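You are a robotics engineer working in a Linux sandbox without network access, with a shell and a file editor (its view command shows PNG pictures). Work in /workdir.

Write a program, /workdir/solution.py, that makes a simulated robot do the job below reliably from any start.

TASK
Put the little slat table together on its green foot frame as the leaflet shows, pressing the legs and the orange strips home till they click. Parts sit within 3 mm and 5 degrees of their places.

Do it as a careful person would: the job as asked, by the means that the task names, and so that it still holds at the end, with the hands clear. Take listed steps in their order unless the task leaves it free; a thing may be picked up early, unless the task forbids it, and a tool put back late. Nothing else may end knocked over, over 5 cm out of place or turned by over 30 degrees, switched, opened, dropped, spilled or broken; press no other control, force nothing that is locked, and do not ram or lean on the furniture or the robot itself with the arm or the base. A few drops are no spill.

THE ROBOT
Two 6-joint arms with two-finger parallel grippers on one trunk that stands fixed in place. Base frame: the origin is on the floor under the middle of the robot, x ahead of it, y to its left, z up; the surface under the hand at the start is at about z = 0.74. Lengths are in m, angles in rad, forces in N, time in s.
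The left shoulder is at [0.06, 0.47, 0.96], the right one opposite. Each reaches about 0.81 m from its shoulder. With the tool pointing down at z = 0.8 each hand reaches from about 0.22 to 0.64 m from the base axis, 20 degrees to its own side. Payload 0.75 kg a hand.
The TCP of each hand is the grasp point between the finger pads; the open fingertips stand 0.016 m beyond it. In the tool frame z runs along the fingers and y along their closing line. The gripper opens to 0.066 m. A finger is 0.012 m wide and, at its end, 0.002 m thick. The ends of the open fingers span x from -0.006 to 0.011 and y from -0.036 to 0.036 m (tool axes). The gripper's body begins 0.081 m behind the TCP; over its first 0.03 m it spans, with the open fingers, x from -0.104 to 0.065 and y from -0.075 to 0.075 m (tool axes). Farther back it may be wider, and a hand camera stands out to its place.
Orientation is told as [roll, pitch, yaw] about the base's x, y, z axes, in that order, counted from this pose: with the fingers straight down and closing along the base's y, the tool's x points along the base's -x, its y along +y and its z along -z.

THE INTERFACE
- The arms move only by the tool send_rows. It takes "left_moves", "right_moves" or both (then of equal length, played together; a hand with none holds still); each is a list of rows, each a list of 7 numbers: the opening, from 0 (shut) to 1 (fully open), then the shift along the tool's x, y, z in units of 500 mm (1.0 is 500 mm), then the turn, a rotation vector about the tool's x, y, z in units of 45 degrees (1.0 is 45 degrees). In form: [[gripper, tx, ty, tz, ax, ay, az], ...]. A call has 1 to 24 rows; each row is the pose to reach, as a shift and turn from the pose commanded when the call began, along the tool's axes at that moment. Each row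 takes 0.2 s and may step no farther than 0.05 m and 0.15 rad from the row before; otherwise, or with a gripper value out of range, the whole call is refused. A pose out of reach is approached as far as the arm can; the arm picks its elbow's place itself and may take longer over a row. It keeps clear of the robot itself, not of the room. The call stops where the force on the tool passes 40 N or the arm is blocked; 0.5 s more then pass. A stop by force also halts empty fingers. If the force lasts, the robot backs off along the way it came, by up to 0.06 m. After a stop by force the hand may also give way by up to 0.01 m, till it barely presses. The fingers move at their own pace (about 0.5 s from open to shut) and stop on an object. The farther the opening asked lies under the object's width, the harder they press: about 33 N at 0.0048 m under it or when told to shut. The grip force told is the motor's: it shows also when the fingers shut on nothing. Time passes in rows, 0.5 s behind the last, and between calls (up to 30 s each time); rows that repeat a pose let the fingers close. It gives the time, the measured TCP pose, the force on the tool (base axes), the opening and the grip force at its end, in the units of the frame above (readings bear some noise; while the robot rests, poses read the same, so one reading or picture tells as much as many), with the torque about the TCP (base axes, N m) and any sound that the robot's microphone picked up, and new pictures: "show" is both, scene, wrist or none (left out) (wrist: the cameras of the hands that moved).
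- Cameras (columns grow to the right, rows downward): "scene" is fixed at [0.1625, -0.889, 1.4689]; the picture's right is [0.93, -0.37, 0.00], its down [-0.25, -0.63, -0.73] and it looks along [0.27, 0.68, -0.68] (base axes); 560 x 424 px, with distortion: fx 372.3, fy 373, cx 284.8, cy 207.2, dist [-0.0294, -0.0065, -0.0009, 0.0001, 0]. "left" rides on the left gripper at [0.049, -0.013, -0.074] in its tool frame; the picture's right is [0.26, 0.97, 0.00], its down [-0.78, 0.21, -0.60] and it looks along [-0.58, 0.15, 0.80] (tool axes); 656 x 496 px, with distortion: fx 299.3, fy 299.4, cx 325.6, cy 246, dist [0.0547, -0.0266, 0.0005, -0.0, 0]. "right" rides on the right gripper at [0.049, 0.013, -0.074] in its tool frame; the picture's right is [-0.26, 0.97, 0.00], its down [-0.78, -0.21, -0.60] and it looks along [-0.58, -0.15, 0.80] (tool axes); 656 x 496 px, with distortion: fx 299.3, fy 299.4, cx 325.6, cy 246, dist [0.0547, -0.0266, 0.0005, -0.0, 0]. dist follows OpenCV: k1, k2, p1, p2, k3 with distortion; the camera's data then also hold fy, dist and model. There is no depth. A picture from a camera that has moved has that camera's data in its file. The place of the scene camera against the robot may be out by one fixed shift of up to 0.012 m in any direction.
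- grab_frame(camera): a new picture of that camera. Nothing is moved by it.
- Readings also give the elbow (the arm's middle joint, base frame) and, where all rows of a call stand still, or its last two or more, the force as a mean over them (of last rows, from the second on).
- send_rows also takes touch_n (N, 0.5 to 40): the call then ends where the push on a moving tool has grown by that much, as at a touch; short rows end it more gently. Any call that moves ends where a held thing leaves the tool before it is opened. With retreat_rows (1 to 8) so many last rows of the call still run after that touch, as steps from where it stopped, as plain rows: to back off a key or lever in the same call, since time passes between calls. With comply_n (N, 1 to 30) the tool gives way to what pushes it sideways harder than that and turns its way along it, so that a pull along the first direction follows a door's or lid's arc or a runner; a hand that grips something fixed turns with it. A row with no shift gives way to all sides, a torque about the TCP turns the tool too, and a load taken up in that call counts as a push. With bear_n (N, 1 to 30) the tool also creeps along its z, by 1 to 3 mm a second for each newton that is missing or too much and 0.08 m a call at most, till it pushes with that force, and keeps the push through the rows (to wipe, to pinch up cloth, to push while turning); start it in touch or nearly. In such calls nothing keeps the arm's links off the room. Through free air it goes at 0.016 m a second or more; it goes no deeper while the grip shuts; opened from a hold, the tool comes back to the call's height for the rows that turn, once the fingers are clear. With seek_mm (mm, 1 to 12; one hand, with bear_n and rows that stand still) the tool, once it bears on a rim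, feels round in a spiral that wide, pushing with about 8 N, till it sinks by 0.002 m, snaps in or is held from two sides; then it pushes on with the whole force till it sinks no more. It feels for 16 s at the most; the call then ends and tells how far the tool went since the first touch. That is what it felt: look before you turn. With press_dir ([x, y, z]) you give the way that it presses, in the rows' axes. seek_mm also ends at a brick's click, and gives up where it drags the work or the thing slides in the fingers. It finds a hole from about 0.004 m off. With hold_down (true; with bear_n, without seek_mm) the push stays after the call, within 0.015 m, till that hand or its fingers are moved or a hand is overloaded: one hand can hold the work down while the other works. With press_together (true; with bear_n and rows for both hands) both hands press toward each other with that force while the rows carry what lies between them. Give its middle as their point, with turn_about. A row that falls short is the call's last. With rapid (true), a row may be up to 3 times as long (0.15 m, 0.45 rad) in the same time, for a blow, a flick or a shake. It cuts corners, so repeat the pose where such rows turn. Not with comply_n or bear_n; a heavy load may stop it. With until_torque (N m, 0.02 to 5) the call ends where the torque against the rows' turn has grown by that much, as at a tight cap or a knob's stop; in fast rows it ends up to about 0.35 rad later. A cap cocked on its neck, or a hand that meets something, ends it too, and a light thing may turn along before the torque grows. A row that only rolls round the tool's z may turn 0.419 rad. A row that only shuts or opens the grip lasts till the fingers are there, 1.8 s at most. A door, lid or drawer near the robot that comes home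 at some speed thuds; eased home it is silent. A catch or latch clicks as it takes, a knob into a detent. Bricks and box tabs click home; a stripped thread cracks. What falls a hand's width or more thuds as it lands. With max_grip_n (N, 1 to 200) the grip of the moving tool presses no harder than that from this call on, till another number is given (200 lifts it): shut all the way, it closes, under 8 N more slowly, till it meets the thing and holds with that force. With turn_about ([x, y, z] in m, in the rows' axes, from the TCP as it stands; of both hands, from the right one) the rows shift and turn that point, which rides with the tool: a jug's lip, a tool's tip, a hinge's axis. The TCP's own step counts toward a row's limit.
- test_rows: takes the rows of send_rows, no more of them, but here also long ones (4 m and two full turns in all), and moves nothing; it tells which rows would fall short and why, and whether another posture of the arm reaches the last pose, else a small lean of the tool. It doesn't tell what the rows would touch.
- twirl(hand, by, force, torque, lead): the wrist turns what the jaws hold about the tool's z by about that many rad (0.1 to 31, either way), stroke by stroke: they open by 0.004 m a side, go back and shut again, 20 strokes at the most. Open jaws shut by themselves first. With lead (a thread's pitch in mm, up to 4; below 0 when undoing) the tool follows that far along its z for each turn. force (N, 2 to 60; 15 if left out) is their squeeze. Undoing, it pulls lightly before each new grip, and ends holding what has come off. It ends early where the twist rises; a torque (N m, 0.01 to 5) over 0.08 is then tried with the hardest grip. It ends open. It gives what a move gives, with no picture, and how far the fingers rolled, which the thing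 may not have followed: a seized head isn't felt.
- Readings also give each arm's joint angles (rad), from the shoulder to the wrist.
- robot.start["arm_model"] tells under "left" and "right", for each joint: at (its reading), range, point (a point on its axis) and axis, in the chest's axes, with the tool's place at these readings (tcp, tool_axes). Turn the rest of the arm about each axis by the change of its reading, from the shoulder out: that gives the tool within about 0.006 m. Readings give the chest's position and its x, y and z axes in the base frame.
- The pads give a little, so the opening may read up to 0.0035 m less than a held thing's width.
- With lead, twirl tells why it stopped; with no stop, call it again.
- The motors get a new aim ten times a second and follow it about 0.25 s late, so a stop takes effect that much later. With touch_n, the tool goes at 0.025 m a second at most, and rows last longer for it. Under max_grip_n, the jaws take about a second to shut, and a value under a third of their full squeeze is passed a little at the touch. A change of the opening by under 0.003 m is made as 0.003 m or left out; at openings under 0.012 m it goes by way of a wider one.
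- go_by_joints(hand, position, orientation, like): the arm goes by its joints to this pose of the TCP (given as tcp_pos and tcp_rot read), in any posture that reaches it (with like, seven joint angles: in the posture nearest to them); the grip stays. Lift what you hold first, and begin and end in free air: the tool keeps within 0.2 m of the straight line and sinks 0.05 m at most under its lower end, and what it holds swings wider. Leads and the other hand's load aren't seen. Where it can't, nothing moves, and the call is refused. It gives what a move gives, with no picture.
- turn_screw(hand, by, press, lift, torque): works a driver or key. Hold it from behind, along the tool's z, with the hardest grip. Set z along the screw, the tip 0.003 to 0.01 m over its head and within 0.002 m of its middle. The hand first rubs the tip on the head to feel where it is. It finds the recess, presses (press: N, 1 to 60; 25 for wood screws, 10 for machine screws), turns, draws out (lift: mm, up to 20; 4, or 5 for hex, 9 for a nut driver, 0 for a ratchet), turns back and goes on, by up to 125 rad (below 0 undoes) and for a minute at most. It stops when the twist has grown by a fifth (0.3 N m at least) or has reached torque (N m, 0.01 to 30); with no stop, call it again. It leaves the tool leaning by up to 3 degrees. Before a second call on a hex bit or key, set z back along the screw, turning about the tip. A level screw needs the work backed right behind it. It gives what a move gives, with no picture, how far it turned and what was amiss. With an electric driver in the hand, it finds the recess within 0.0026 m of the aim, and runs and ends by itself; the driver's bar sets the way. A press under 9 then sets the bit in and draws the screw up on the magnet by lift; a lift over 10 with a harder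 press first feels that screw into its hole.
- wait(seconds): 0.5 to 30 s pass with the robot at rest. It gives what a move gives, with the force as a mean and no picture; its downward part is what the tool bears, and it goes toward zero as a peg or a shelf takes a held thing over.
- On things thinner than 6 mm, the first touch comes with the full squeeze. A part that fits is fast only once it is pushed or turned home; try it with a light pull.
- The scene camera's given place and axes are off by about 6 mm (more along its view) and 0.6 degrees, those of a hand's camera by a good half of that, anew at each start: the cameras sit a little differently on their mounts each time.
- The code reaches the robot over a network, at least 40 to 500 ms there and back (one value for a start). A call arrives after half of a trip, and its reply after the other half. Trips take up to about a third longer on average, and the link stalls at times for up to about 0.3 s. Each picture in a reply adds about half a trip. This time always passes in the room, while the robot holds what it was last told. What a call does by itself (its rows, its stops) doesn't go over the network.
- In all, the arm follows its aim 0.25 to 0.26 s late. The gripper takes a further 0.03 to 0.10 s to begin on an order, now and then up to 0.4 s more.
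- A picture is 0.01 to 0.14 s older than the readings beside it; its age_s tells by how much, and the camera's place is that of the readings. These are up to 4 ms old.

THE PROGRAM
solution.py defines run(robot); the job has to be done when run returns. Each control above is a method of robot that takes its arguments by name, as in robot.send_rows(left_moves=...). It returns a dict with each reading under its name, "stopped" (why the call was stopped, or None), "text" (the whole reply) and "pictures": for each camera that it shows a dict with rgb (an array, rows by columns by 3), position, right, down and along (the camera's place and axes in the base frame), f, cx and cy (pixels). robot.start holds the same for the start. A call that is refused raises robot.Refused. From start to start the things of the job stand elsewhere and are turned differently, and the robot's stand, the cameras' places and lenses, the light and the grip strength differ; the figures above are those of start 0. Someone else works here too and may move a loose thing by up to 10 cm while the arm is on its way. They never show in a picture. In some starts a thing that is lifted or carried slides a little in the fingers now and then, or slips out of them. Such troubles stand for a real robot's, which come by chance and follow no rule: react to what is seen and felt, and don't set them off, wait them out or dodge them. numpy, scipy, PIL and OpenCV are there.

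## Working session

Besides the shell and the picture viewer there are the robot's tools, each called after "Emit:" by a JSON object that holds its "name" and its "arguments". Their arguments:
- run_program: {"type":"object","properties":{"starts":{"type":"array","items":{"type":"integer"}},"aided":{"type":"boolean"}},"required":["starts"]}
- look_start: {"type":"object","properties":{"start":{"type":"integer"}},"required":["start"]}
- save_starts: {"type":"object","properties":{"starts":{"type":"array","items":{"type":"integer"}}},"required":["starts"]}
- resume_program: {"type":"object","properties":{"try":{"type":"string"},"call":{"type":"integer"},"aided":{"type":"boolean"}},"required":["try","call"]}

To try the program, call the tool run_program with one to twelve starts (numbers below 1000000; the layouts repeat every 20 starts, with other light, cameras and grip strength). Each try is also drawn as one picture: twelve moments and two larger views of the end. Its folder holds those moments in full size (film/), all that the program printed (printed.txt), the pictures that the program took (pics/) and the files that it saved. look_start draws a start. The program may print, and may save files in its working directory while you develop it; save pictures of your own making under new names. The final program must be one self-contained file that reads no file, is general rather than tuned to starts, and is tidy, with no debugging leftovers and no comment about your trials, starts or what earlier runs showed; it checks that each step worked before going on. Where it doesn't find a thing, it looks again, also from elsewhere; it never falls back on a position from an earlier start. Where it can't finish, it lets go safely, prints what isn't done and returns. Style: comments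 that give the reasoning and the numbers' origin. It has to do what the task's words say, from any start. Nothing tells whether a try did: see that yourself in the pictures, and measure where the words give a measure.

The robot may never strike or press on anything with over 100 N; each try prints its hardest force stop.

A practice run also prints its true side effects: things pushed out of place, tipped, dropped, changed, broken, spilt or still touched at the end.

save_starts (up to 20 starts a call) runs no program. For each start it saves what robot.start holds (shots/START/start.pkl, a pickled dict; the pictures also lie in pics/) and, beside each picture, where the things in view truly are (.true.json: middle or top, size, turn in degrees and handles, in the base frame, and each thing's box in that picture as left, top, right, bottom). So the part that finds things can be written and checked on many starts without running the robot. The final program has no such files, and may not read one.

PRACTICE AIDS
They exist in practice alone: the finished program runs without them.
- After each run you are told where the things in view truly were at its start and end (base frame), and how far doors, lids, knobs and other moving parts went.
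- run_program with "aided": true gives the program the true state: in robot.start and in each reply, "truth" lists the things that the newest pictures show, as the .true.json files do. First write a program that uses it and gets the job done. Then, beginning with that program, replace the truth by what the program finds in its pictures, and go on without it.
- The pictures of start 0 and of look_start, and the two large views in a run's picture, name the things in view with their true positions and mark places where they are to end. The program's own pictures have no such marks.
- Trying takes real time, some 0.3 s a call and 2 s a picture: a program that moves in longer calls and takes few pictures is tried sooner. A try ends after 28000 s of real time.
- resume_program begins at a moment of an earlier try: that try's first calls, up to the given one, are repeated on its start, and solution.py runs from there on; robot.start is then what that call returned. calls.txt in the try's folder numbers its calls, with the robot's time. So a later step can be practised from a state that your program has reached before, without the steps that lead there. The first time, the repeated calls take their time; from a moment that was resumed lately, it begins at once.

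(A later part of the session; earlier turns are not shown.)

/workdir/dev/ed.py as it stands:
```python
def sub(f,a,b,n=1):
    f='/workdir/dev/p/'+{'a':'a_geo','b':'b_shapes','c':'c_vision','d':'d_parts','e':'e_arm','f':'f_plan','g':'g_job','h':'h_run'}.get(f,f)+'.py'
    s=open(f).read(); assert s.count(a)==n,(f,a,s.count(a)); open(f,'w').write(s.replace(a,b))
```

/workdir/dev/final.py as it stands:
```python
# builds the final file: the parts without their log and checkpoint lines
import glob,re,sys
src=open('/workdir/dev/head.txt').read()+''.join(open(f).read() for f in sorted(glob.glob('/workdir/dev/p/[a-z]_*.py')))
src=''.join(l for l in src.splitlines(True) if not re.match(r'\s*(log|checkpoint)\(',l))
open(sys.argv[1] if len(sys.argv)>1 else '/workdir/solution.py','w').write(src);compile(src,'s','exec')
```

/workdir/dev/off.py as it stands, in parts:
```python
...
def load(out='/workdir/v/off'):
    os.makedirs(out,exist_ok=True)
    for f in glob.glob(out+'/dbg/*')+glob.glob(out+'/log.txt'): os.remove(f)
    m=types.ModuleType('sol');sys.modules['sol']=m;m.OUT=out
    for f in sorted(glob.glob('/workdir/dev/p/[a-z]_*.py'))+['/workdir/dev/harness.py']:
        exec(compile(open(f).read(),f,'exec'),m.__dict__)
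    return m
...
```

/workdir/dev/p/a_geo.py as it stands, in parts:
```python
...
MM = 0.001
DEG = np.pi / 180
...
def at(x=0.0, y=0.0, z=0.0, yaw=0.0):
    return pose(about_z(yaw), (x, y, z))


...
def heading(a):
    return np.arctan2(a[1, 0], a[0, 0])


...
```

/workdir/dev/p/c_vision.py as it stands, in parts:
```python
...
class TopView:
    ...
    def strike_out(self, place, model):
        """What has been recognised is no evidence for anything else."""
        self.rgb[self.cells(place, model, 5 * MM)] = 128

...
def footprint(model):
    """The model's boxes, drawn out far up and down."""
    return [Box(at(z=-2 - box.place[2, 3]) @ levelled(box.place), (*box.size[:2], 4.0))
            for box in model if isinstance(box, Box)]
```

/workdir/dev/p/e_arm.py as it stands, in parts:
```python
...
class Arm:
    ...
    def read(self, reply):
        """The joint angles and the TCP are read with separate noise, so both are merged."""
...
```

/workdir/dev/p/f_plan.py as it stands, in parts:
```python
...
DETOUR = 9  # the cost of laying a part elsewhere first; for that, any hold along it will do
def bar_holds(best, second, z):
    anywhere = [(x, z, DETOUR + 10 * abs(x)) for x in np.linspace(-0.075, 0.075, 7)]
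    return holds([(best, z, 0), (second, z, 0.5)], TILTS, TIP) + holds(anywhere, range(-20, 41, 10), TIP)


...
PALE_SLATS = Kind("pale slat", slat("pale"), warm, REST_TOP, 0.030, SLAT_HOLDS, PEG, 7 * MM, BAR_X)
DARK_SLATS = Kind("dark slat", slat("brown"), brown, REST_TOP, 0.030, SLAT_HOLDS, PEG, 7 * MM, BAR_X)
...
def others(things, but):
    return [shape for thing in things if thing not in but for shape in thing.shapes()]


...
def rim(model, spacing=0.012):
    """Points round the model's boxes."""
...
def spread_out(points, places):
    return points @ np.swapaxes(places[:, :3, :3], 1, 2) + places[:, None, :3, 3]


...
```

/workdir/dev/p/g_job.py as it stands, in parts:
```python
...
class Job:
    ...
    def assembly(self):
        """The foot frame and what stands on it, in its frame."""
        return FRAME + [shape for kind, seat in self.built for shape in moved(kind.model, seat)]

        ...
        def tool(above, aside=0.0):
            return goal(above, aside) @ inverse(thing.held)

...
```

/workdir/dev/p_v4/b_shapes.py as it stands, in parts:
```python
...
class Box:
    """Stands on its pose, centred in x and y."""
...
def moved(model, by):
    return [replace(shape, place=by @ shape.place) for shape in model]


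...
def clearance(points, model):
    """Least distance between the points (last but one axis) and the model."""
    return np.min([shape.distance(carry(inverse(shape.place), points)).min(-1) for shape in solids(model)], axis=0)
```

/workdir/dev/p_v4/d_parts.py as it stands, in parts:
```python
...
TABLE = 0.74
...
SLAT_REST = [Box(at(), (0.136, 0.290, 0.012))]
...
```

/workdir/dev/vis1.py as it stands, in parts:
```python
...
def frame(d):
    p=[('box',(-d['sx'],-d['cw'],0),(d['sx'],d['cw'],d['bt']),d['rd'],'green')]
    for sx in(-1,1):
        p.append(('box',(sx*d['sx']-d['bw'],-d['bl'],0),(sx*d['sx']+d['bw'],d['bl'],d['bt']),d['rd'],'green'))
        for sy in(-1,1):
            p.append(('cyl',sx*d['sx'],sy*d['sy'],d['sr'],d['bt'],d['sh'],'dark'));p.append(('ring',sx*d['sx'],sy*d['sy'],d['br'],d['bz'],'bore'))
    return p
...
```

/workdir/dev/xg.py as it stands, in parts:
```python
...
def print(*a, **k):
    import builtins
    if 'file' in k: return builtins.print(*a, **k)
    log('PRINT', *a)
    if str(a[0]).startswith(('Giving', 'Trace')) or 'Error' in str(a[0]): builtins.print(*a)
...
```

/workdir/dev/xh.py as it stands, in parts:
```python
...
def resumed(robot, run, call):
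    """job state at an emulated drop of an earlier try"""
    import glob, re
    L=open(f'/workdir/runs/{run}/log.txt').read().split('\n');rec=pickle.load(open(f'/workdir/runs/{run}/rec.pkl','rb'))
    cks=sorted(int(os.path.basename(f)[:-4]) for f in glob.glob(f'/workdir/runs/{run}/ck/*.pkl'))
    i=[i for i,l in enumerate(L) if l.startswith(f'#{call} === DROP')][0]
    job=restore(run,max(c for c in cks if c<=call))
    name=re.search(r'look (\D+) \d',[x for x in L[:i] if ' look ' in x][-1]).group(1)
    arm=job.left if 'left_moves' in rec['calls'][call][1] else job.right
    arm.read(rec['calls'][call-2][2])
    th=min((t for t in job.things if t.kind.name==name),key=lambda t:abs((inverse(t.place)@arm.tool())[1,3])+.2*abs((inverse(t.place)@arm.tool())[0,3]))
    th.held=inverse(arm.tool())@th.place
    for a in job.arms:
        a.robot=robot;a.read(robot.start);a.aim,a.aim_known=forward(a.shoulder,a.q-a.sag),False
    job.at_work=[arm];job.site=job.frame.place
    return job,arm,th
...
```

View /workdir/v/m.png

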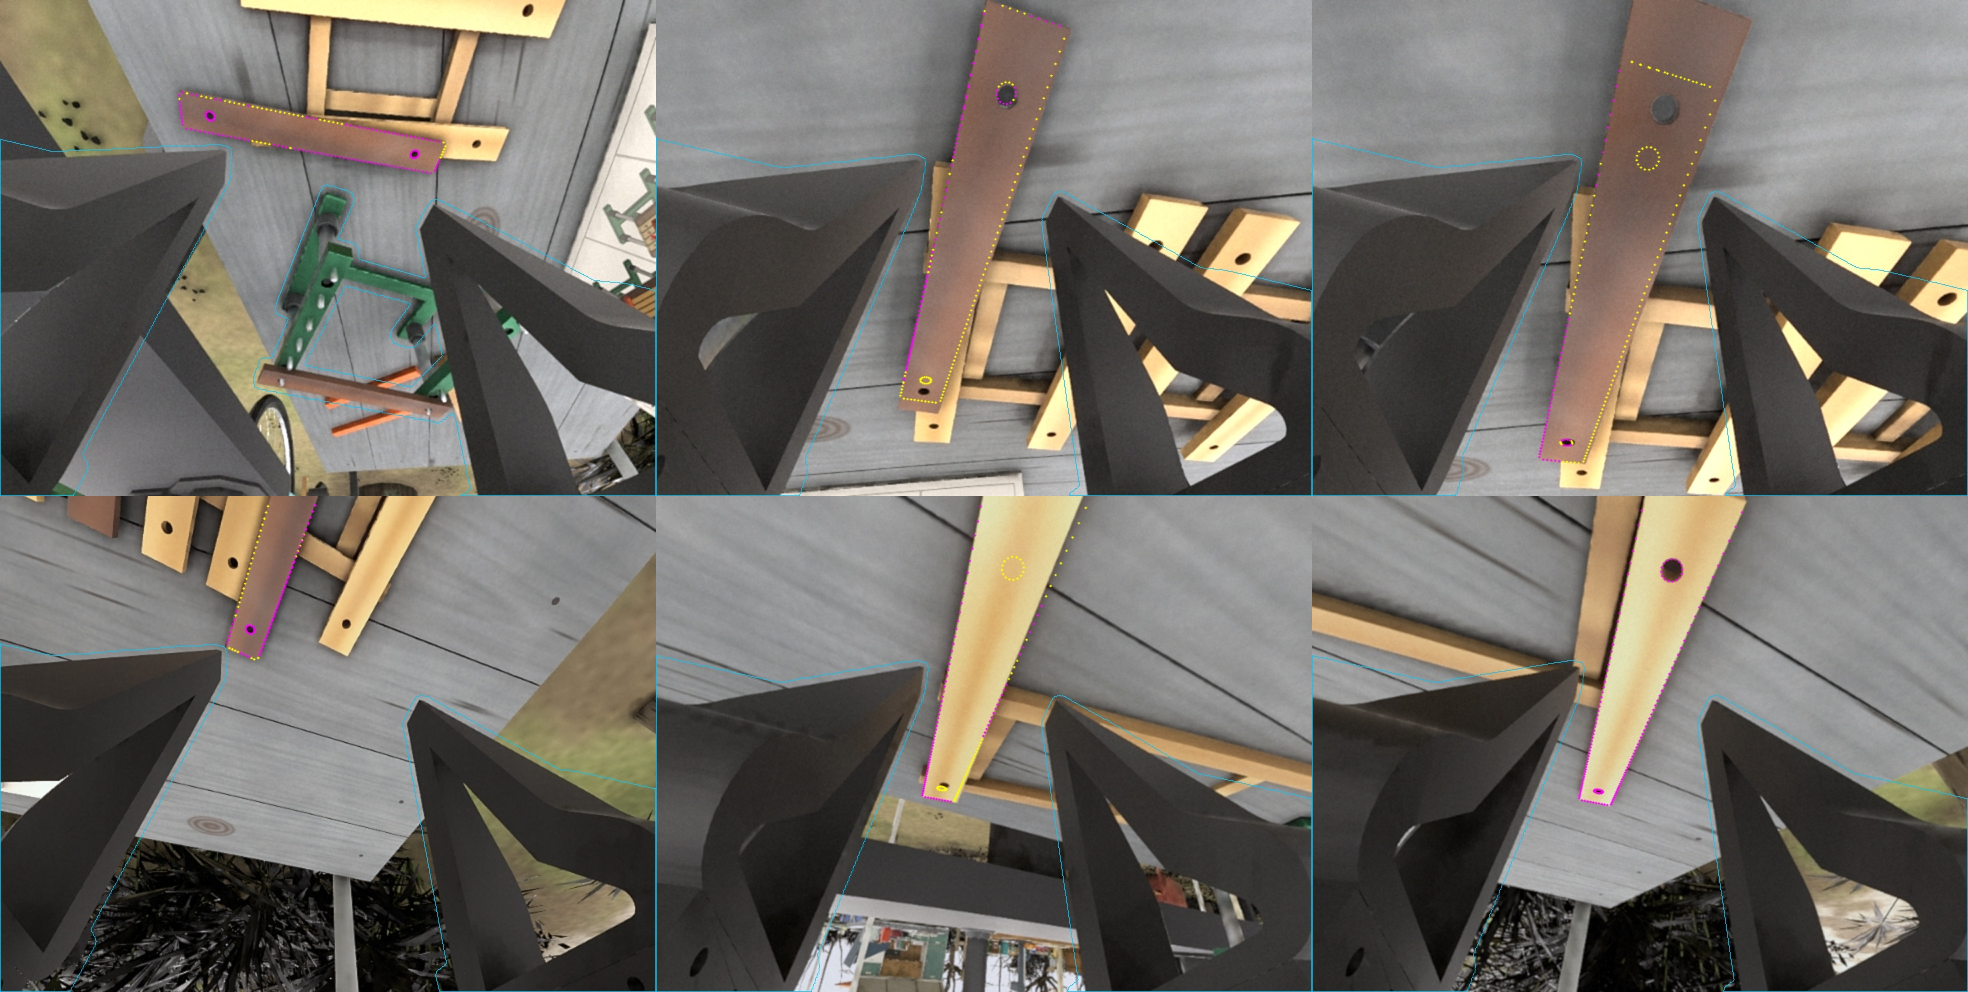

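```bash
cd /workdir/dev; python - <<'E'
from ed import sub
sub('d', "SLAT_REST = [Box(at(), (0.136, 0.290, 0.012))]\n", "SLAT_REST = [Box(at(), (0.136, 0.290, 0.012))]  # as a whole; it is an open frame with two long bars\nREST_BARS = [Box(at(x), (0.016, 0.290, 0.012)) for x in (-0.060, 0.060)]\n")
sub('f', """        self.rest = footprint(moved(SLAT_REST, at(*self.slots[:, :3, 3].mean(0), along)))
""", """        self.rest = at(*self.slots[:, :2, 3].mean(0), TABLE, along)
""")
sub('f', "return places[clearance(spread_out(rim(model), places), self.rest) > 8 * MM]", "return places[clearance(spread_out(rim(model), places), footprint(moved(SLAT_REST, self.rest))) > 8 * MM]")
sub('g', """                if kind.level == TABLE:
                    top.strike_out(at(), self.ground.rest)
""", """                if kind not in (PALE_SLATS, DARK_SLATS):
                    top.strike_out(self.ground.rest, SLAT_REST)
""")
sub('g', """        known = others(alike, [wanted]) + moved(self.assembly(), self.frame.place)
""", """        known = others(alike, [wanted]) + moved(self.assembly(), self.frame.place)
        known += moved(REST_BARS, self.ground.rest) if upright.cue is warm else []
""")
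sub('f', """    held: np.ndarray = None   # its pose in the tool's frame while it is in a hand
""", """    held: np.ndarray = None   # its pose in the tool's frame while it is in a hand
    fallen: bool = False      # then it may lie on top of something
""")
sub('g', """            thing.place = at(*(arm.tool() @ thing.held)[:2, 3], TABLE, heading(thing.place))
""", """            thing.place, thing.fallen = at(*(arm.tool() @ thing.held)[:2, 3], TABLE, heading(thing.place)), True
""")
sub('g', "lying = not from_hand and thing.place[2, 2] > np.cos(2.5 * DEG)", "lying = not (from_hand or thing.fallen) and thing.place[2, 2] > np.cos(2.5 * DEG)")
sub('g', "What leans, or is held up by the other hand, may be a centimetre off at the first look.", "What has fallen, or is held up by the other hand, may be a centimetre off at the first look.")
sub('f', """def bar_holds(best, second, z):
    anywhere = [(x, z, DETOUR + 10 * abs(x)) for x in np.linspace(-0.075, 0.075, 7)]
""", """def bar_holds(best, second, z, farthest=0.075):
    anywhere = [(x, z, DETOUR + 10 * abs(x)) for x in np.arange(-farthest, farthest + MM, 0.025)]
""")
sub('f', "SLAT_HOLDS = bar_holds(-0.068, -0.056, 1.5 * MM)", "SLAT_HOLDS = bar_holds(-0.068, -0.056, 1.5 * MM, 0.1)")
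E
grep -n "\.rest\b" p/*.py; grep -n "def restore" -A25 dbg.py harness.py 2>/dev/null | head -60; cat mk.sh
```

```text
p/f_plan.py:192:        self.rest = at(*self.slots[:, :2, 3].mean(0), TABLE, along)
p/f_plan.py:198:        return places[clearance(spread_out(rim(model), places), footprint(moved(SLAT_REST, self.rest))) > 8 * MM]
p/g_job.py:190:                    top.strike_out(self.ground.rest, SLAT_REST)
p/g_job.py:211:        known += moved(REST_BARS, self.ground.rest) if upright.cue is warm else []
harness.py:60:def restore(run, call):
harness.py-61-    """the job as it was at that call of an earlier try"""
harness.py-62-    with open(f'/workdir/runs/{run}/ck/{call}.pkl', 'rb') as f: job = _U(f).load()
harness.py-63-    REC.extend([None] * call); return job
harness.py-64-def dev_run(robot, body):
harness.py-65-    ROBOT[0] = rec = Recorder(robot); t = time.time()
harness.py-66-    try: body(rec)
harness.py-67-    except BaseException:
harness.py-68-        log(traceback.format_exc()); print(traceback.format_exc()[-400:])
harness.py-69-    log('END', round(time.time() - t))
harness.py-70-    pickle.dump({'start': rec.start, 'calls': REC}, open('rec.pkl', 'wb'))
harness.py-71-_fit_model = fit_model
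harness.py-72-def fit_model(picture, model, guess, sigma, reach, screens=()):
harness.py-73-    fit = _fit_model(picture, model, guess, sigma, reach, screens); fit.args = (model, guess, sigma, reach, screens); return fit
harness.py-74-def tr(arm, names, above=0.0):
harness.py-75-    T = arm.reply.get('truth') or []
harness.py-76-    for x in (T if isinstance(T, list) else T.get('things', [])):
harness.py-77-        if any(n in x['name'] for n in names) and x['centre'][2] > above: log('   truth', x['name'], np.array(x['centre']) * 1000, x.get('yaw'))
harness.py-78-def _plain(a):
harness.py-79-    if a is None: return None
harness.py-80-    f = lambda m: [(type(s).__name__, s.__dict__) for s in m]
harness.py-81-    return (f(a[0]), a[1], a[2], a[3], f(a[4]))
#!/bin/bash
# mk.sh experiment.py : builds solution.py from the parts, the harness and an experiment
cd /workdir; cat dev/p/[a-z]_*.py dev/harness.py $1 > solution.py; python -m py_compile solution.py
```

```bash
cd /workdir; python - <<'E'
s=open('dev/xh.py').read()
s=s.replace("    job.at_work=[arm];","    g=job.ground;g.rest=at(*g.slots[:,:2,3].mean(0),TABLE,np.angle(np.sum([np.exp(2j*heading(s)) for s in g.slots]))/2)\n    job.at_work=[arm];")
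open('dev/xh.py','w').write(s)
E
bash dev/mk.sh dev/xh.py; echo "041_start850 306" > dev/case.txt
```

```text
(no output)
```

Emit:
{"name": "resume_program", "arguments": {"try": "041_start850", "call": 310}}

```text
start 850: the program ran to its end; ended at 580 s after 53 calls; force stops 0; side effects: none; picture: runs/043_start850/film.png
truly, at the start (base frame, m): foot frame middle [0.481, 0.018, 0.757], turned -100.0 degrees; pegged rail middle [0.398, -0.156, 0.754], turned -89.0 degrees; pegged rail middle [0.416, -0.504, 0.754], turned 102.0 degrees; dark slat middle [0.52, 0.398, 0.756], turned -15.0 degrees; pale slat middle [0.533, 0.446, 0.756], turned -15.0 degrees; pale slat middle [0.507, 0.349, 0.756], turned -15.0 degrees; pale slat middle [0.494, 0.301, 0.756], turned -15.0 degrees; pale slat middle [0.467, 0.205, 0.756], turned -15.0 degrees; dark slat middle [0.48, 0.253, 0.756], turned -15.0 degrees; table leg middle [0.568, -0.211, 0.797], turned -76.0 degrees; table leg middle [0.58, -0.26, 0.797], turned -76.0 degrees; table leg middle [0.592, -0.308, 0.797], turned -76.0 degrees; table leg middle [0.604, -0.357, 0.797], turned -76.0 degrees; keeper strip middle [0.415, -0.27, 0.746], turned -63.0 degrees; keeper strip middle [0.407, -0.4, 0.746], turned -64.0 degrees; slat rest middle [0.5, 0.325, 0.746], turned -105.0 degrees
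truly, at the end (base frame, m): foot frame middle [0.451, 0.01, 0.757], turned -30.0 degrees; pegged rail middle [0.533, -0.037, 0.856], turned -30.0 degrees; pegged rail middle [0.369, 0.058, 0.856], turned 150.0 degrees; dark slat middle [0.408, -0.063, 0.861], turned -30.0 degrees; pale slat middle [0.533, 0.446, 0.756], turned -15.0 degrees; pale slat middle [0.507, 0.349, 0.756], turned -15.0 degrees; pale slat middle [0.494, 0.301, 0.756], turned -15.0 degrees; pale slat middle [0.467, 0.204, 0.756], turned -14.0 degrees; dark slat middle [0.493, 0.084, 0.861], turned -30.0 degrees; table leg middle [0.567, 0.022, 0.803], turned 0.0 degrees; table leg middle [0.403, 0.117, 0.803], turned 3.0 degrees; table leg middle [0.499, -0.096, 0.803], turned -60.0 degrees; keeper strip middle [0.415, -0.27, 0.746], turned -63.0 degrees; keeper strip middle [0.407, -0.4, 0.746], turned -64.0 degrees; slat rest middle [0.5, 0.325, 0.746], turned -105.0 degrees; leg holder middle [0.585, -0.284, 0.753], turned -77.0 degrees
```

```bash
cd /workdir; grep -E 'TROUBLE|again|leaning|GAVE|STOP|HOLD|look|sits|gripped|Error' runs/043_start850/log.txt | cut -c1-150; echo "041_start841 396" > dev/case.txt
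```

```text
#319 leaning 9 [405.5 216.8 767.9 -25.8 -131.6 -387.1] 3 
#319 again dark slat  [409.6 217.5 760.2 -73.2 -23.7 2793.5] [015]
#319 HOLD dark slat 0.8 left [-64.6 0.0] 
#321 look dark slat 212 [64.3 63.0 65.6 0.0] [2.0 -1.3 8.3 -0.1 1.1 -17.8] [016]
#323 look dark slat 160 [60.0 52.2 67.9 0.0] [0.2 0.2 -0.3 0.0 0.1 -0.4] [017]
#325 look dark slat 160 [57.9 55.1 60.7 0.0] [0.6 -0.3 -0.3 0.0 -1.3 0.2] [018]
#332 gripped 28.8 [-0.5 0.4 -1.1 -0.1 -3.1 1.7] 
#348 sits dark slat 157 [85.4 94.9 76.0 0.0] [-0.6 -0.5 -1.1 -0.6 -0.3 -0.3] [026]
```

Emit:
{"name": "resume_program", "arguments": {"try": "041_start841", "call": 399}}

```text
start 841: the program ran to its end; ended at 804 s after 69 calls; force stops 1, the hardest at 49 N; side effects: none; picture: runs/044_start841/film.png
truly, at the start (base frame, m): foot frame middle [0.398, 0.109, 0.757], turned 109.0 degrees; pegged rail middle [0.368, -0.08, 0.754], turned -100.0 degrees; pegged rail middle [0.372, -0.224, 0.754], turned -84.0 degrees; dark slat middle [0.387, 0.499, 0.756], turned -6.0 degrees; pale slat middle [0.392, 0.549, 0.756], turned -6.0 degrees; pale slat middle [0.382, 0.449, 0.756], turned -6.0 degrees; pale slat middle [0.376, 0.399, 0.756], turned -6.0 degrees; pale slat middle [0.365, 0.3, 0.756], turned -6.0 degrees; dark slat middle [0.371, 0.35, 0.756], turned -6.0 degrees; table leg middle [0.587, -0.094, 0.797], turned -100.0 degrees; table leg middle [0.578, -0.143, 0.797], turned -100.0 degrees; table leg middle [0.569, -0.192, 0.797], turned -100.0 degrees; table leg middle [0.56, -0.242, 0.797], turned -100.0 degrees; keeper strip middle [0.384, -0.169, 0.746], turned -90.0 degrees; keeper strip middle [0.419, -0.402, 0.746], turned -6.0 degrees; slat rest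 middle [0.379, 0.424, 0.746], turned -96.0 degrees
truly, at the end (base frame, m): foot frame middle [0.39, 0.024, 0.757], turned 150.0 degrees; pegged rail middle [0.472, -0.024, 0.856], turned 150.0 degrees; pegged rail middle [0.308, 0.072, 0.856], turned -31.0 degrees; dark slat middle [0.347, -0.049, 0.861], turned -30.0 degrees; pale slat middle [0.392, 0.549, 0.756], turned -6.0 degrees; pale slat middle [0.381, 0.45, 0.756], turned -8.0 degrees; pale slat middle [0.376, 0.399, 0.756], turned -6.0 degrees; pale slat middle [0.365, 0.3, 0.756], turned -6.0 degrees; dark slat middle [0.371, 0.35, 0.756], turned -6.0 degrees; table leg middle [0.274, 0.013, 0.803], turned -46.0 degrees; table leg middle [0.438, -0.083, 0.803], turned -92.0 degrees; table leg middle [0.342, 0.13, 0.803], turned -88.0 degrees; table leg middle [0.507, 0.035, 0.803], turned -121.0 degrees; keeper strip middle [0.385, -0.169, 0.746], turned -90.0 degrees; keeper strip middle [0.419, -0.402, 0.746], turned -6.0 degrees; slat rest middle [0.379, 0.424, 0.746], turned -96.0 degrees
Moving the dark slat: the dark slat is not where it was.
```

```bash
cd /workdir; grep -E 'TROUBLE|again|leaning|GAVE|STOP|HOLD|look|sits|gripped|Error' runs/044_start841/log.txt | cut -c1-150; echo "041_start853 353" > dev/case.txt
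```

```text
#397 again dark slat  [426.4 469.4 757.6 -7.5 17.8 3027.0] [009]
#397 HOLD dark slat 9 
#397 HOLD dark slat 10.2 left [103.4 0.0] 
#399 look dark slat 62 [47.6 65.2 30.0 0.0] [0.9 0.0 4.5 0.1 -1.7 -1.8] [010]
#401 look dark slat 60 [40.5 65.9 15.0 0.0] [0.1 -0.2 -0.5 -0.1 1.2 1.8] [011]
#401 TROUBLE the dark slat is not where it was 
#413 again dark slat  [431.8 470.0 745.5 -17.9 -48.8 -128.6] [022]
#413 HOLD dark slat 10.3 left [103.4 0.0] 
#415 look dark slat 55 [53.5 76.9 30.0 0.0] [-3.7 -0.9 14.1 0.8 -16.7 7.7] [023]
#417 look dark slat 62 [44.0 63.0 25.0 0.0] [0.3 0.1 -0.1 -0.0 0.5 1.1] [024]
#419 look dark slat 62 [42.9 60.9 25.0 0.0] [0.4 -0.1 -0.2 -0.1 0.7 0.8] [025]
#422 gripped 29.8 [-0.1 -0.0 -0.6 -2.8 2.6 -3.9] 
#430 HOLD dark slat 0.6 left [-63.2 87.3] 
#432 look dark slat 164 [75.8 61.3 90.3 0.0] [-1.9 -1.3 0.4 -3.3 -1.6 -15.3] [027]
#434 look dark slat 163 [74.0 61.3 86.7 0.0] [-0.5 1.2 0.1 -0.1 0.3 1.9] [028]
#436 look dark slat 163 [69.6 59.1 80.0 0.0] [0.4 0.1 0.2 -0.2 -0.3 0.2] [029]
#438 gripped 28.9 [-1.4 0.3 -0.2 -1.5 -5.9 1.5] 
#453 sits dark slat 169 [79.9 85.5 74.3 0.0] [0.1 0.1 0.4 0.1 0.4 -0.0] [037]
```

Emit:
{"name": "resume_program", "arguments": {"try": "041_start853", "call": 357}}

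```text
start 853: the program ran to its end; ended at 633 s after 57 calls; force stops 0; side effects: none; picture: runs/045_start853/film.png
truly, at the start (base frame, m): foot frame middle [0.339, -0.071, 0.757], turned -13.0 degrees; pegged rail middle [0.32, -0.249, 0.754], turned -100.0 degrees; pegged rail middle [0.299, -0.368, 0.754], turned -89.0 degrees; dark slat middle [0.345, 0.351, 0.756], turned 14.0 degrees; pale slat middle [0.333, 0.399, 0.756], turned 14.0 degrees; pale slat middle [0.357, 0.302, 0.756], turned 14.0 degrees; pale slat middle [0.369, 0.254, 0.756], turned 14.0 degrees; pale slat middle [0.393, 0.157, 0.756], turned 14.0 degrees; dark slat middle [0.381, 0.205, 0.756], turned 14.0 degrees; table leg middle [0.527, -0.29, 0.797], turned -91.0 degrees; table leg middle [0.527, -0.34, 0.797], turned -91.0 degrees; table leg middle [0.526, -0.39, 0.797], turned -91.0 degrees; table leg middle [0.526, -0.44, 0.797], turned -91.0 degrees; keeper strip middle [0.278, -0.317, 0.746], turned -91.0 degrees; keeper strip middle [0.267, -0.499, 0.746], turned 166.0 degrees; slat rest middle [0.363, 0.278, 0.746], turned -76.0 degrees
truly, at the end (base frame, m): foot frame middle [0.327, -0.055, 0.757], turned 109.0 degrees; pegged rail middle [0.359, -0.144, 0.856], turned 110.0 degrees; pegged rail middle [0.296, 0.035, 0.856], turned -70.0 degrees; dark slat middle [0.248, -0.083, 0.861], turned -71.0 degrees; pale slat middle [0.333, 0.399, 0.756], turned 14.0 degrees; pale slat middle [0.344, -0.048, 0.861], turned -71.0 degrees; pale slat middle [0.376, -0.037, 0.861], turned -70.0 degrees; pale slat middle [0.393, 0.157, 0.756], turned 14.0 degrees; dark slat middle [0.408, -0.025, 0.861], turned -71.0 degrees; table leg middle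 [0.294, -0.167, 0.803], turned -52.0 degrees; table leg middle [0.422, -0.122, 0.803], turned -85.0 degrees; table leg middle [0.231, 0.013, 0.803], turned -40.0 degrees; keeper strip middle [0.278, -0.317, 0.746], turned -91.0 degrees; keeper strip middle [0.267, -0.499, 0.746], turned 166.0 degrees; slat rest middle [0.363, 0.278, 0.746], turned -76.0 degrees; leg holder middle [0.524, -0.366, 0.753], turned -90.0 degrees
```

```bash
cd /workdir; grep -E 'TROUBLE|again|leaning|GAVE|STOP|HOLD|look|sits|gripped|Error' runs/045_start853/log.txt | cut -c1-150; cp dev/final_v6.py solution.py
```

```text
#363 leaning 9 [256.3 225.0 800.0 11.0 411.5 -52.5] 6 
#363 again pale slat  [258.1 224.0 793.0 3.1 457.8 -72.3] [015]
#363 HOLD pale slat 0.1 left [-64.6 0.0] 
#365 look pale slat 218 [95.7 98.5 92.9 0.0] [-1.5 0.1 1.3 -3.7 7.9 5.0] [016]
#367 look pale slat 222 [91.3 95.9 86.7 0.0] [0.1 0.1 -0.1 0.2 -0.7 0.1] [017]
#370 look pale slat 219 [88.0 93.8 82.1 0.0] [-0.0 -0.0 0.1 -0.9 -0.1 0.5] [018]
#374 gripped 28.8 [1.7 0.3 0.0 6.5 -4.6 5.6] 
#397 sits pale slat 159 [85.5 94.2 76.9 0.0] [-0.2 0.0 -0.3 -0.2 -0.5 0.2] [026]
```

```bash
cd /workdir; sed -n '/^#4[0-9] /,/^#60 /p' runs/041_start841/log.txt | cut -c1-260 | head -30; python - <<'E'
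import pickle,numpy as np
np.set_printoptions(precision=3,suppress=True,linewidth=200)
r=pickle.load(open('runs/041_start841/rec.pkl','rb'))
for i in range(46,59):
    n,k,rep=r['calls'][i]
    print(i+1,n,{a:(len(b) if isinstance(b,list) else b) for a,b in k.items()},np.array(rep.get('right_tcp_pos')),np.array(rep.get('right_tcp_rot')),np.array(rep.get('right_ft_force')),np.array(rep.get('right_joint angles')),(rep.get('stopped') or '')[:40])
E
sed -n '/def travel/,/def settle/p' dev/p/e_arm.py
```

```text
#40 look rail 293 [96.6 98.1 95.1 0.0] [0.1 -0.0 1.0 -2.6 2.9 0.6] [002]
#42 look rail 293 [90.7 92.6 88.9 0.0] [-0.5 0.4 -0.2 -3.2 -0.1 2.7] [003]
#44 look rail 283 [89.1 89.3 89.0 0.0] [0.3 -0.6 -0.4 -2.0 2.3 -2.4] [004]
#45   nudge [0 1 0] step [0.0 4.6 0.0 3.7 -6.5 -2.6] err [-0.3 0.3 -1.2 3.3 -6.1 -1.3] miss [0.4 -1.3 0.2 11.3 1.1 -0.8] 
#46   nudge [0 0 0] step [0.0 0.0 0.0 -3.4 7.7 1.2] err [-0.1 0.0 0.3 1.9 0.7 -1.3] miss [-0.2 0.4 0.1 3.0 -2.1 0.1] 
#47 gripped 21.1 [0.6 1.2 0.4 -1.6 1.7 4.1] 
#48 === DROP 4 True 
#52 TROUBLE the right arm stopped: the held thing left the tool (emulated) 
#52 PRINT Moving the rail: the right arm stopped: the held thing left the tool (emulated). 
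#55 STOPPED stopped in row 10 (right hand): the force on the tool passed its limit at 49 N (the readings are from after the stop); the commanded pose is now the measured one 
#61 top [005]
#61 search rail 0.21 [304.0 -186.0] 80 0 
#61 top [006]
#61 search rail 0.33 [307.0 -186.0] 82 0 
#63 top [007]
#63 top [008]
#63 search rail 0.25 [295.0 -348.0] 84 0 
#65 top [009]
#65 top [010]
#65 search rail 0.25 [295.0 -348.0] 84 0 
#67 top [011]
#67 search rail 0.27 [316.0 -192.0] 86 0 
#67 top [012]
#67 search rail 0.27 [325.0 -192.0] 92 0 
#69 top [013]
#69 search rail 0.27 [316.0 -192.0] 86 0 
#69 top [014]
#69 search rail 0.27 [325.0 -192.0] 92 0 
#71 top [015]
#71 top [016]
47 send_rows {'right_moves': 1, 'show': 'none'} [ 0.323 -0.073  0.761] [ 0.014  0.117 -0.211] [-2.7 -3.5 -0.5] [0.939 0.733 0.    1.496 0.138 0.953 1.068] 
48 send_rows {'right_moves': 4, 'show': 'none'} [ 0.323 -0.074  0.79 ] [ 0.007  0.115 -0.209] [-0.3 -0.4 -3.8] [0.939 0.677 0.    1.489 0.129 1.021 1.079] 
49 send_rows {'right_moves': 4, 'show': 'none'} [ 0.322 -0.074  0.89 ] [ 0.009  0.12  -0.199] [ 0.4 -0.6 -5.5] [0.939 0.522 0.    1.398 0.119 1.267 1.1  ] 
50 send_rows {'right_moves': 1, 'show': 'none', 'max_grip_n': 1} [ 0.322 -0.074  0.915] [ 0.007  0.124 -0.196] [-0.6 -1.1 -3.1] [0.939 0.496 0.    1.353 0.119 1.342 1.105] 
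51 send_rows {'right_moves': 3, 'show': 'none', 'max_grip_n': 200} [ 0.348 -0.12   0.948] [ 0.031  0.105 -0.105] [ 5.4  5.7 -0.1] [0.836 0.387 0.    1.414 0.106 1.377 0.92 ] 
52 send_rows {'right_moves': 1, 'show': 'none', 'max_grip_n': 200} [ 0.347 -0.119  0.95 ] [ 0.037  0.107 -0.103] [4.1 4.4 0.6] [0.836 0.382 0.    1.417 0.112 1.377 0.918] 
53 send_rows {'right_moves': 1, 'show': 'none'} [ 0.347 -0.119  0.956] [ 0.051  0.098 -0.098] [ 1.9  2.7 -2.9] [0.836 0.367 0.    1.421 0.112 1.374 0.913] 
54 go_by_joints {'hand': 'right', 'position': 3, 'orientation': 3, 'like': 7} [ 0.347 -0.119  0.955] [ 0.051  0.098 -0.098] [-1.2 -1.1  0.1] [0.836 0.368 0.    1.421 0.112 1.372 0.913] 
55 send_rows {'right_moves': 10, 'show': 'none'} [ 0.329 -0.07   0.873] [ 0.051  0.114 -0.206] [-3.8 -4.4 -0.4] [0.929 0.538 0.    1.433 0.134 1.176 1.084] stopped in row 10 (right hand): the forc
56 send_rows {'right_moves': 1, 'show': 'none'} [ 0.33  -0.069  0.873] [ 0.061  0.108 -0.208] [1.3 1.6 0.9] [0.929 0.538 0.    1.433 0.136 1.166 1.084] 
57 send_rows {'right_moves': 3, 'show': 'none'} [ 0.332 -0.066  0.912] [ 0.087  0.098 -0.201] [ 0.8  0.4 -2.9] [0.927 0.483 0.    1.386 0.134 1.239 1.091] 
58 send_rows {'right_moves': 2, 'show': 'none'} [ 0.332 -0.064  0.947] [ 0.104  0.093 -0.201] [-0.7  0.7 -3. ] [0.927 0.445 0.    1.328 0.134 1.314 1.101] 
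59 go_by_joints {'hand': 'right', 'position': 3, 'orientation': 3, 'like': 7} [ 0.332 -0.066  0.948] [ 0.098  0.093 -0.199] [-0.8 -0.5 -0.5] [0.927 0.445 0.    1.326 0.131 1.323 1.101] 
    def travel(self, goal, held=None):
        """Up to cruising height, across by the joints, and down to the goal. What is held stays level."""
        def raised(tool):
            hanging = 0 if held is None else 0.17 * abs((tool @ held)[2, 0])  # of a slanting bar's far end
            return at(z=max(0, CRUISE + hanging - tool[2, 3])) @ tool

        if not self.aim_known:
            self.glide(raised(self.tool()))
            self.learn_aim()
        up = self.line(self.tool(), raised(self.tool()))
        down = self.line(goal, raised(goal))[::-1] + [self.joints_for(goal)]
        across = []
        for q in np.linspace(up[-1], down[0], 2 + int(np.abs(down[0] - up[-1]).max() / 0.3))[1:-1]:
            middle = self.tool(q)
            if held is not None and self.joints_for(levelled(middle @ held) @ inverse(held))[4] < JOINT_HIGH[4]:
                middle = levelled(middle @ held) @ inverse(held)
            across.append(self.line(middle, raised(middle))[-1])
        self.drive(up + across + down)

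    def grip(self, opening):
        self.opening = float(np.clip(opening, 0, OPENING))
        self.play([self.aim])

    def holds(self, width):
        """The pads give, so the opening reads about 1 mm under the width."""
        return abs(self.width - width + 1 * MM) < 3 * MM

    def miss(self, goal, held=np.eye(4)):
        """How far the goal lies from the frame `held` (given in the tool's), along the goal's axes."""
        return along_axes(goal) @ gap(self.tool() @ held, goal)

    def nudge(self, goal, held, tolerance, free=True):
        """One small step toward the goal. The big joints step unevenly, so each is left held by its
        friction unless moving it promises to do better than the wrist alone can."""
        slopes = along_axes(goal) @ jacobian(lambda q: self.tool(q) @ held, self.q) / tolerance[:, None]
        miss = self.miss(goal, held) / tolerance
        choices = []
        for big in itertools.product((False, True), repeat=3):
            moving = np.array(big + (True,) * 3)
            step = np.zeros(6)
            step[moving] = np.linalg.lstsq(slopes[:, moving], miss, rcond=None)[0]
            spread = ((slopes[:, :3] * SCATTER * big) ** 2).sum()
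            choices.append((((miss - slopes @ step) ** 2).sum() + spread, moving, step))
        _, moving, step = min(choices, key=lambda choice: choice[0])
        wanted = self.q + step / max(1, np.abs(step).max() / 0.08)
        self.drive([wanted], 0.01, free)
        log("  nudge", moving[:3] * 1, "step", step * 1000, "err", (self.q - wanted) * 1000, "miss", self.miss(goal, held) * 1000, fine=1)

    def settle(self, goal, tolerance, held=np.eye(4), tries=8):
```

```bash
cd /workdir; python dev/final.py; cp solution.py dev/final_v7.py; rm -rf dev/p_v7; cp -r dev/p dev/p_v7; wc -l solution.py; awk 'length>120' solution.py; grep -nE "log\(|checkpoint|pickle|open\(|traceback|truth" solution.py; python -m pyflakes solution.py 2>&1 | head; sed -n 1,40p solution.py
```

```text
1883 solution.py
275:    return np.log(c.mean(-1) + 10)
284:    return ramp((c[..., 1] - c[..., 2]) / (c[..., 1] + 8) + 0.25 * np.log((c[..., 0] + 1) / 150), 0.16, 0.22)
293:    "orange": lambda c: ramp(saturation(c), 0.15, 0.45) * ramp(redness(c), 0.05, 0.28) + 1.5 * np.log(c[..., 0] + 10),
python3.13: No module named pyflakes
"""Puts the slat table together on its green foot frame, in the leaflet's order: four legs pressed into
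the sockets, two rails on the legs, six slats on the rails' pegs (the dark ones outermost), and two
orange strips pressed onto the pegs.

The parts fit to about a millimetre, while the arms' readings are off by degrees and their joints stick.
So everything rests on the hands' cameras:

1. Each arm looks at the foot frame in several postures, which shows how its readings are off. The
   same pictures, laid onto the table's plane, show where the loose parts lie.
2. The foot frame is moved to where both arms can reach all its seats.
3. Part by part: look, grip, carry, then measure the part and its seat in one picture, lower it, and
   look again whether it has gone in. Legs and strips are pressed till their snap is heard; rails and
   slats are checked by sight once they are let go.

A part that slips or has been moved is searched for and taken again; a bar that has rolled over is
set right by passing it from hand to hand.
"""

import itertools
import re
from contextlib import suppress
from copy import copy, deepcopy
from dataclasses import dataclass, replace
from functools import partial, reduce

import cv2
import numpy as np
from scipy.spatial import ConvexHull
from scipy.spatial.transform import Rotation

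MM = 0.001
DEG = np.pi / 180
AXES = np.eye(3)


class Trouble(Exception):
    """A step did not work."""


class BaseLost(Trouble):
```

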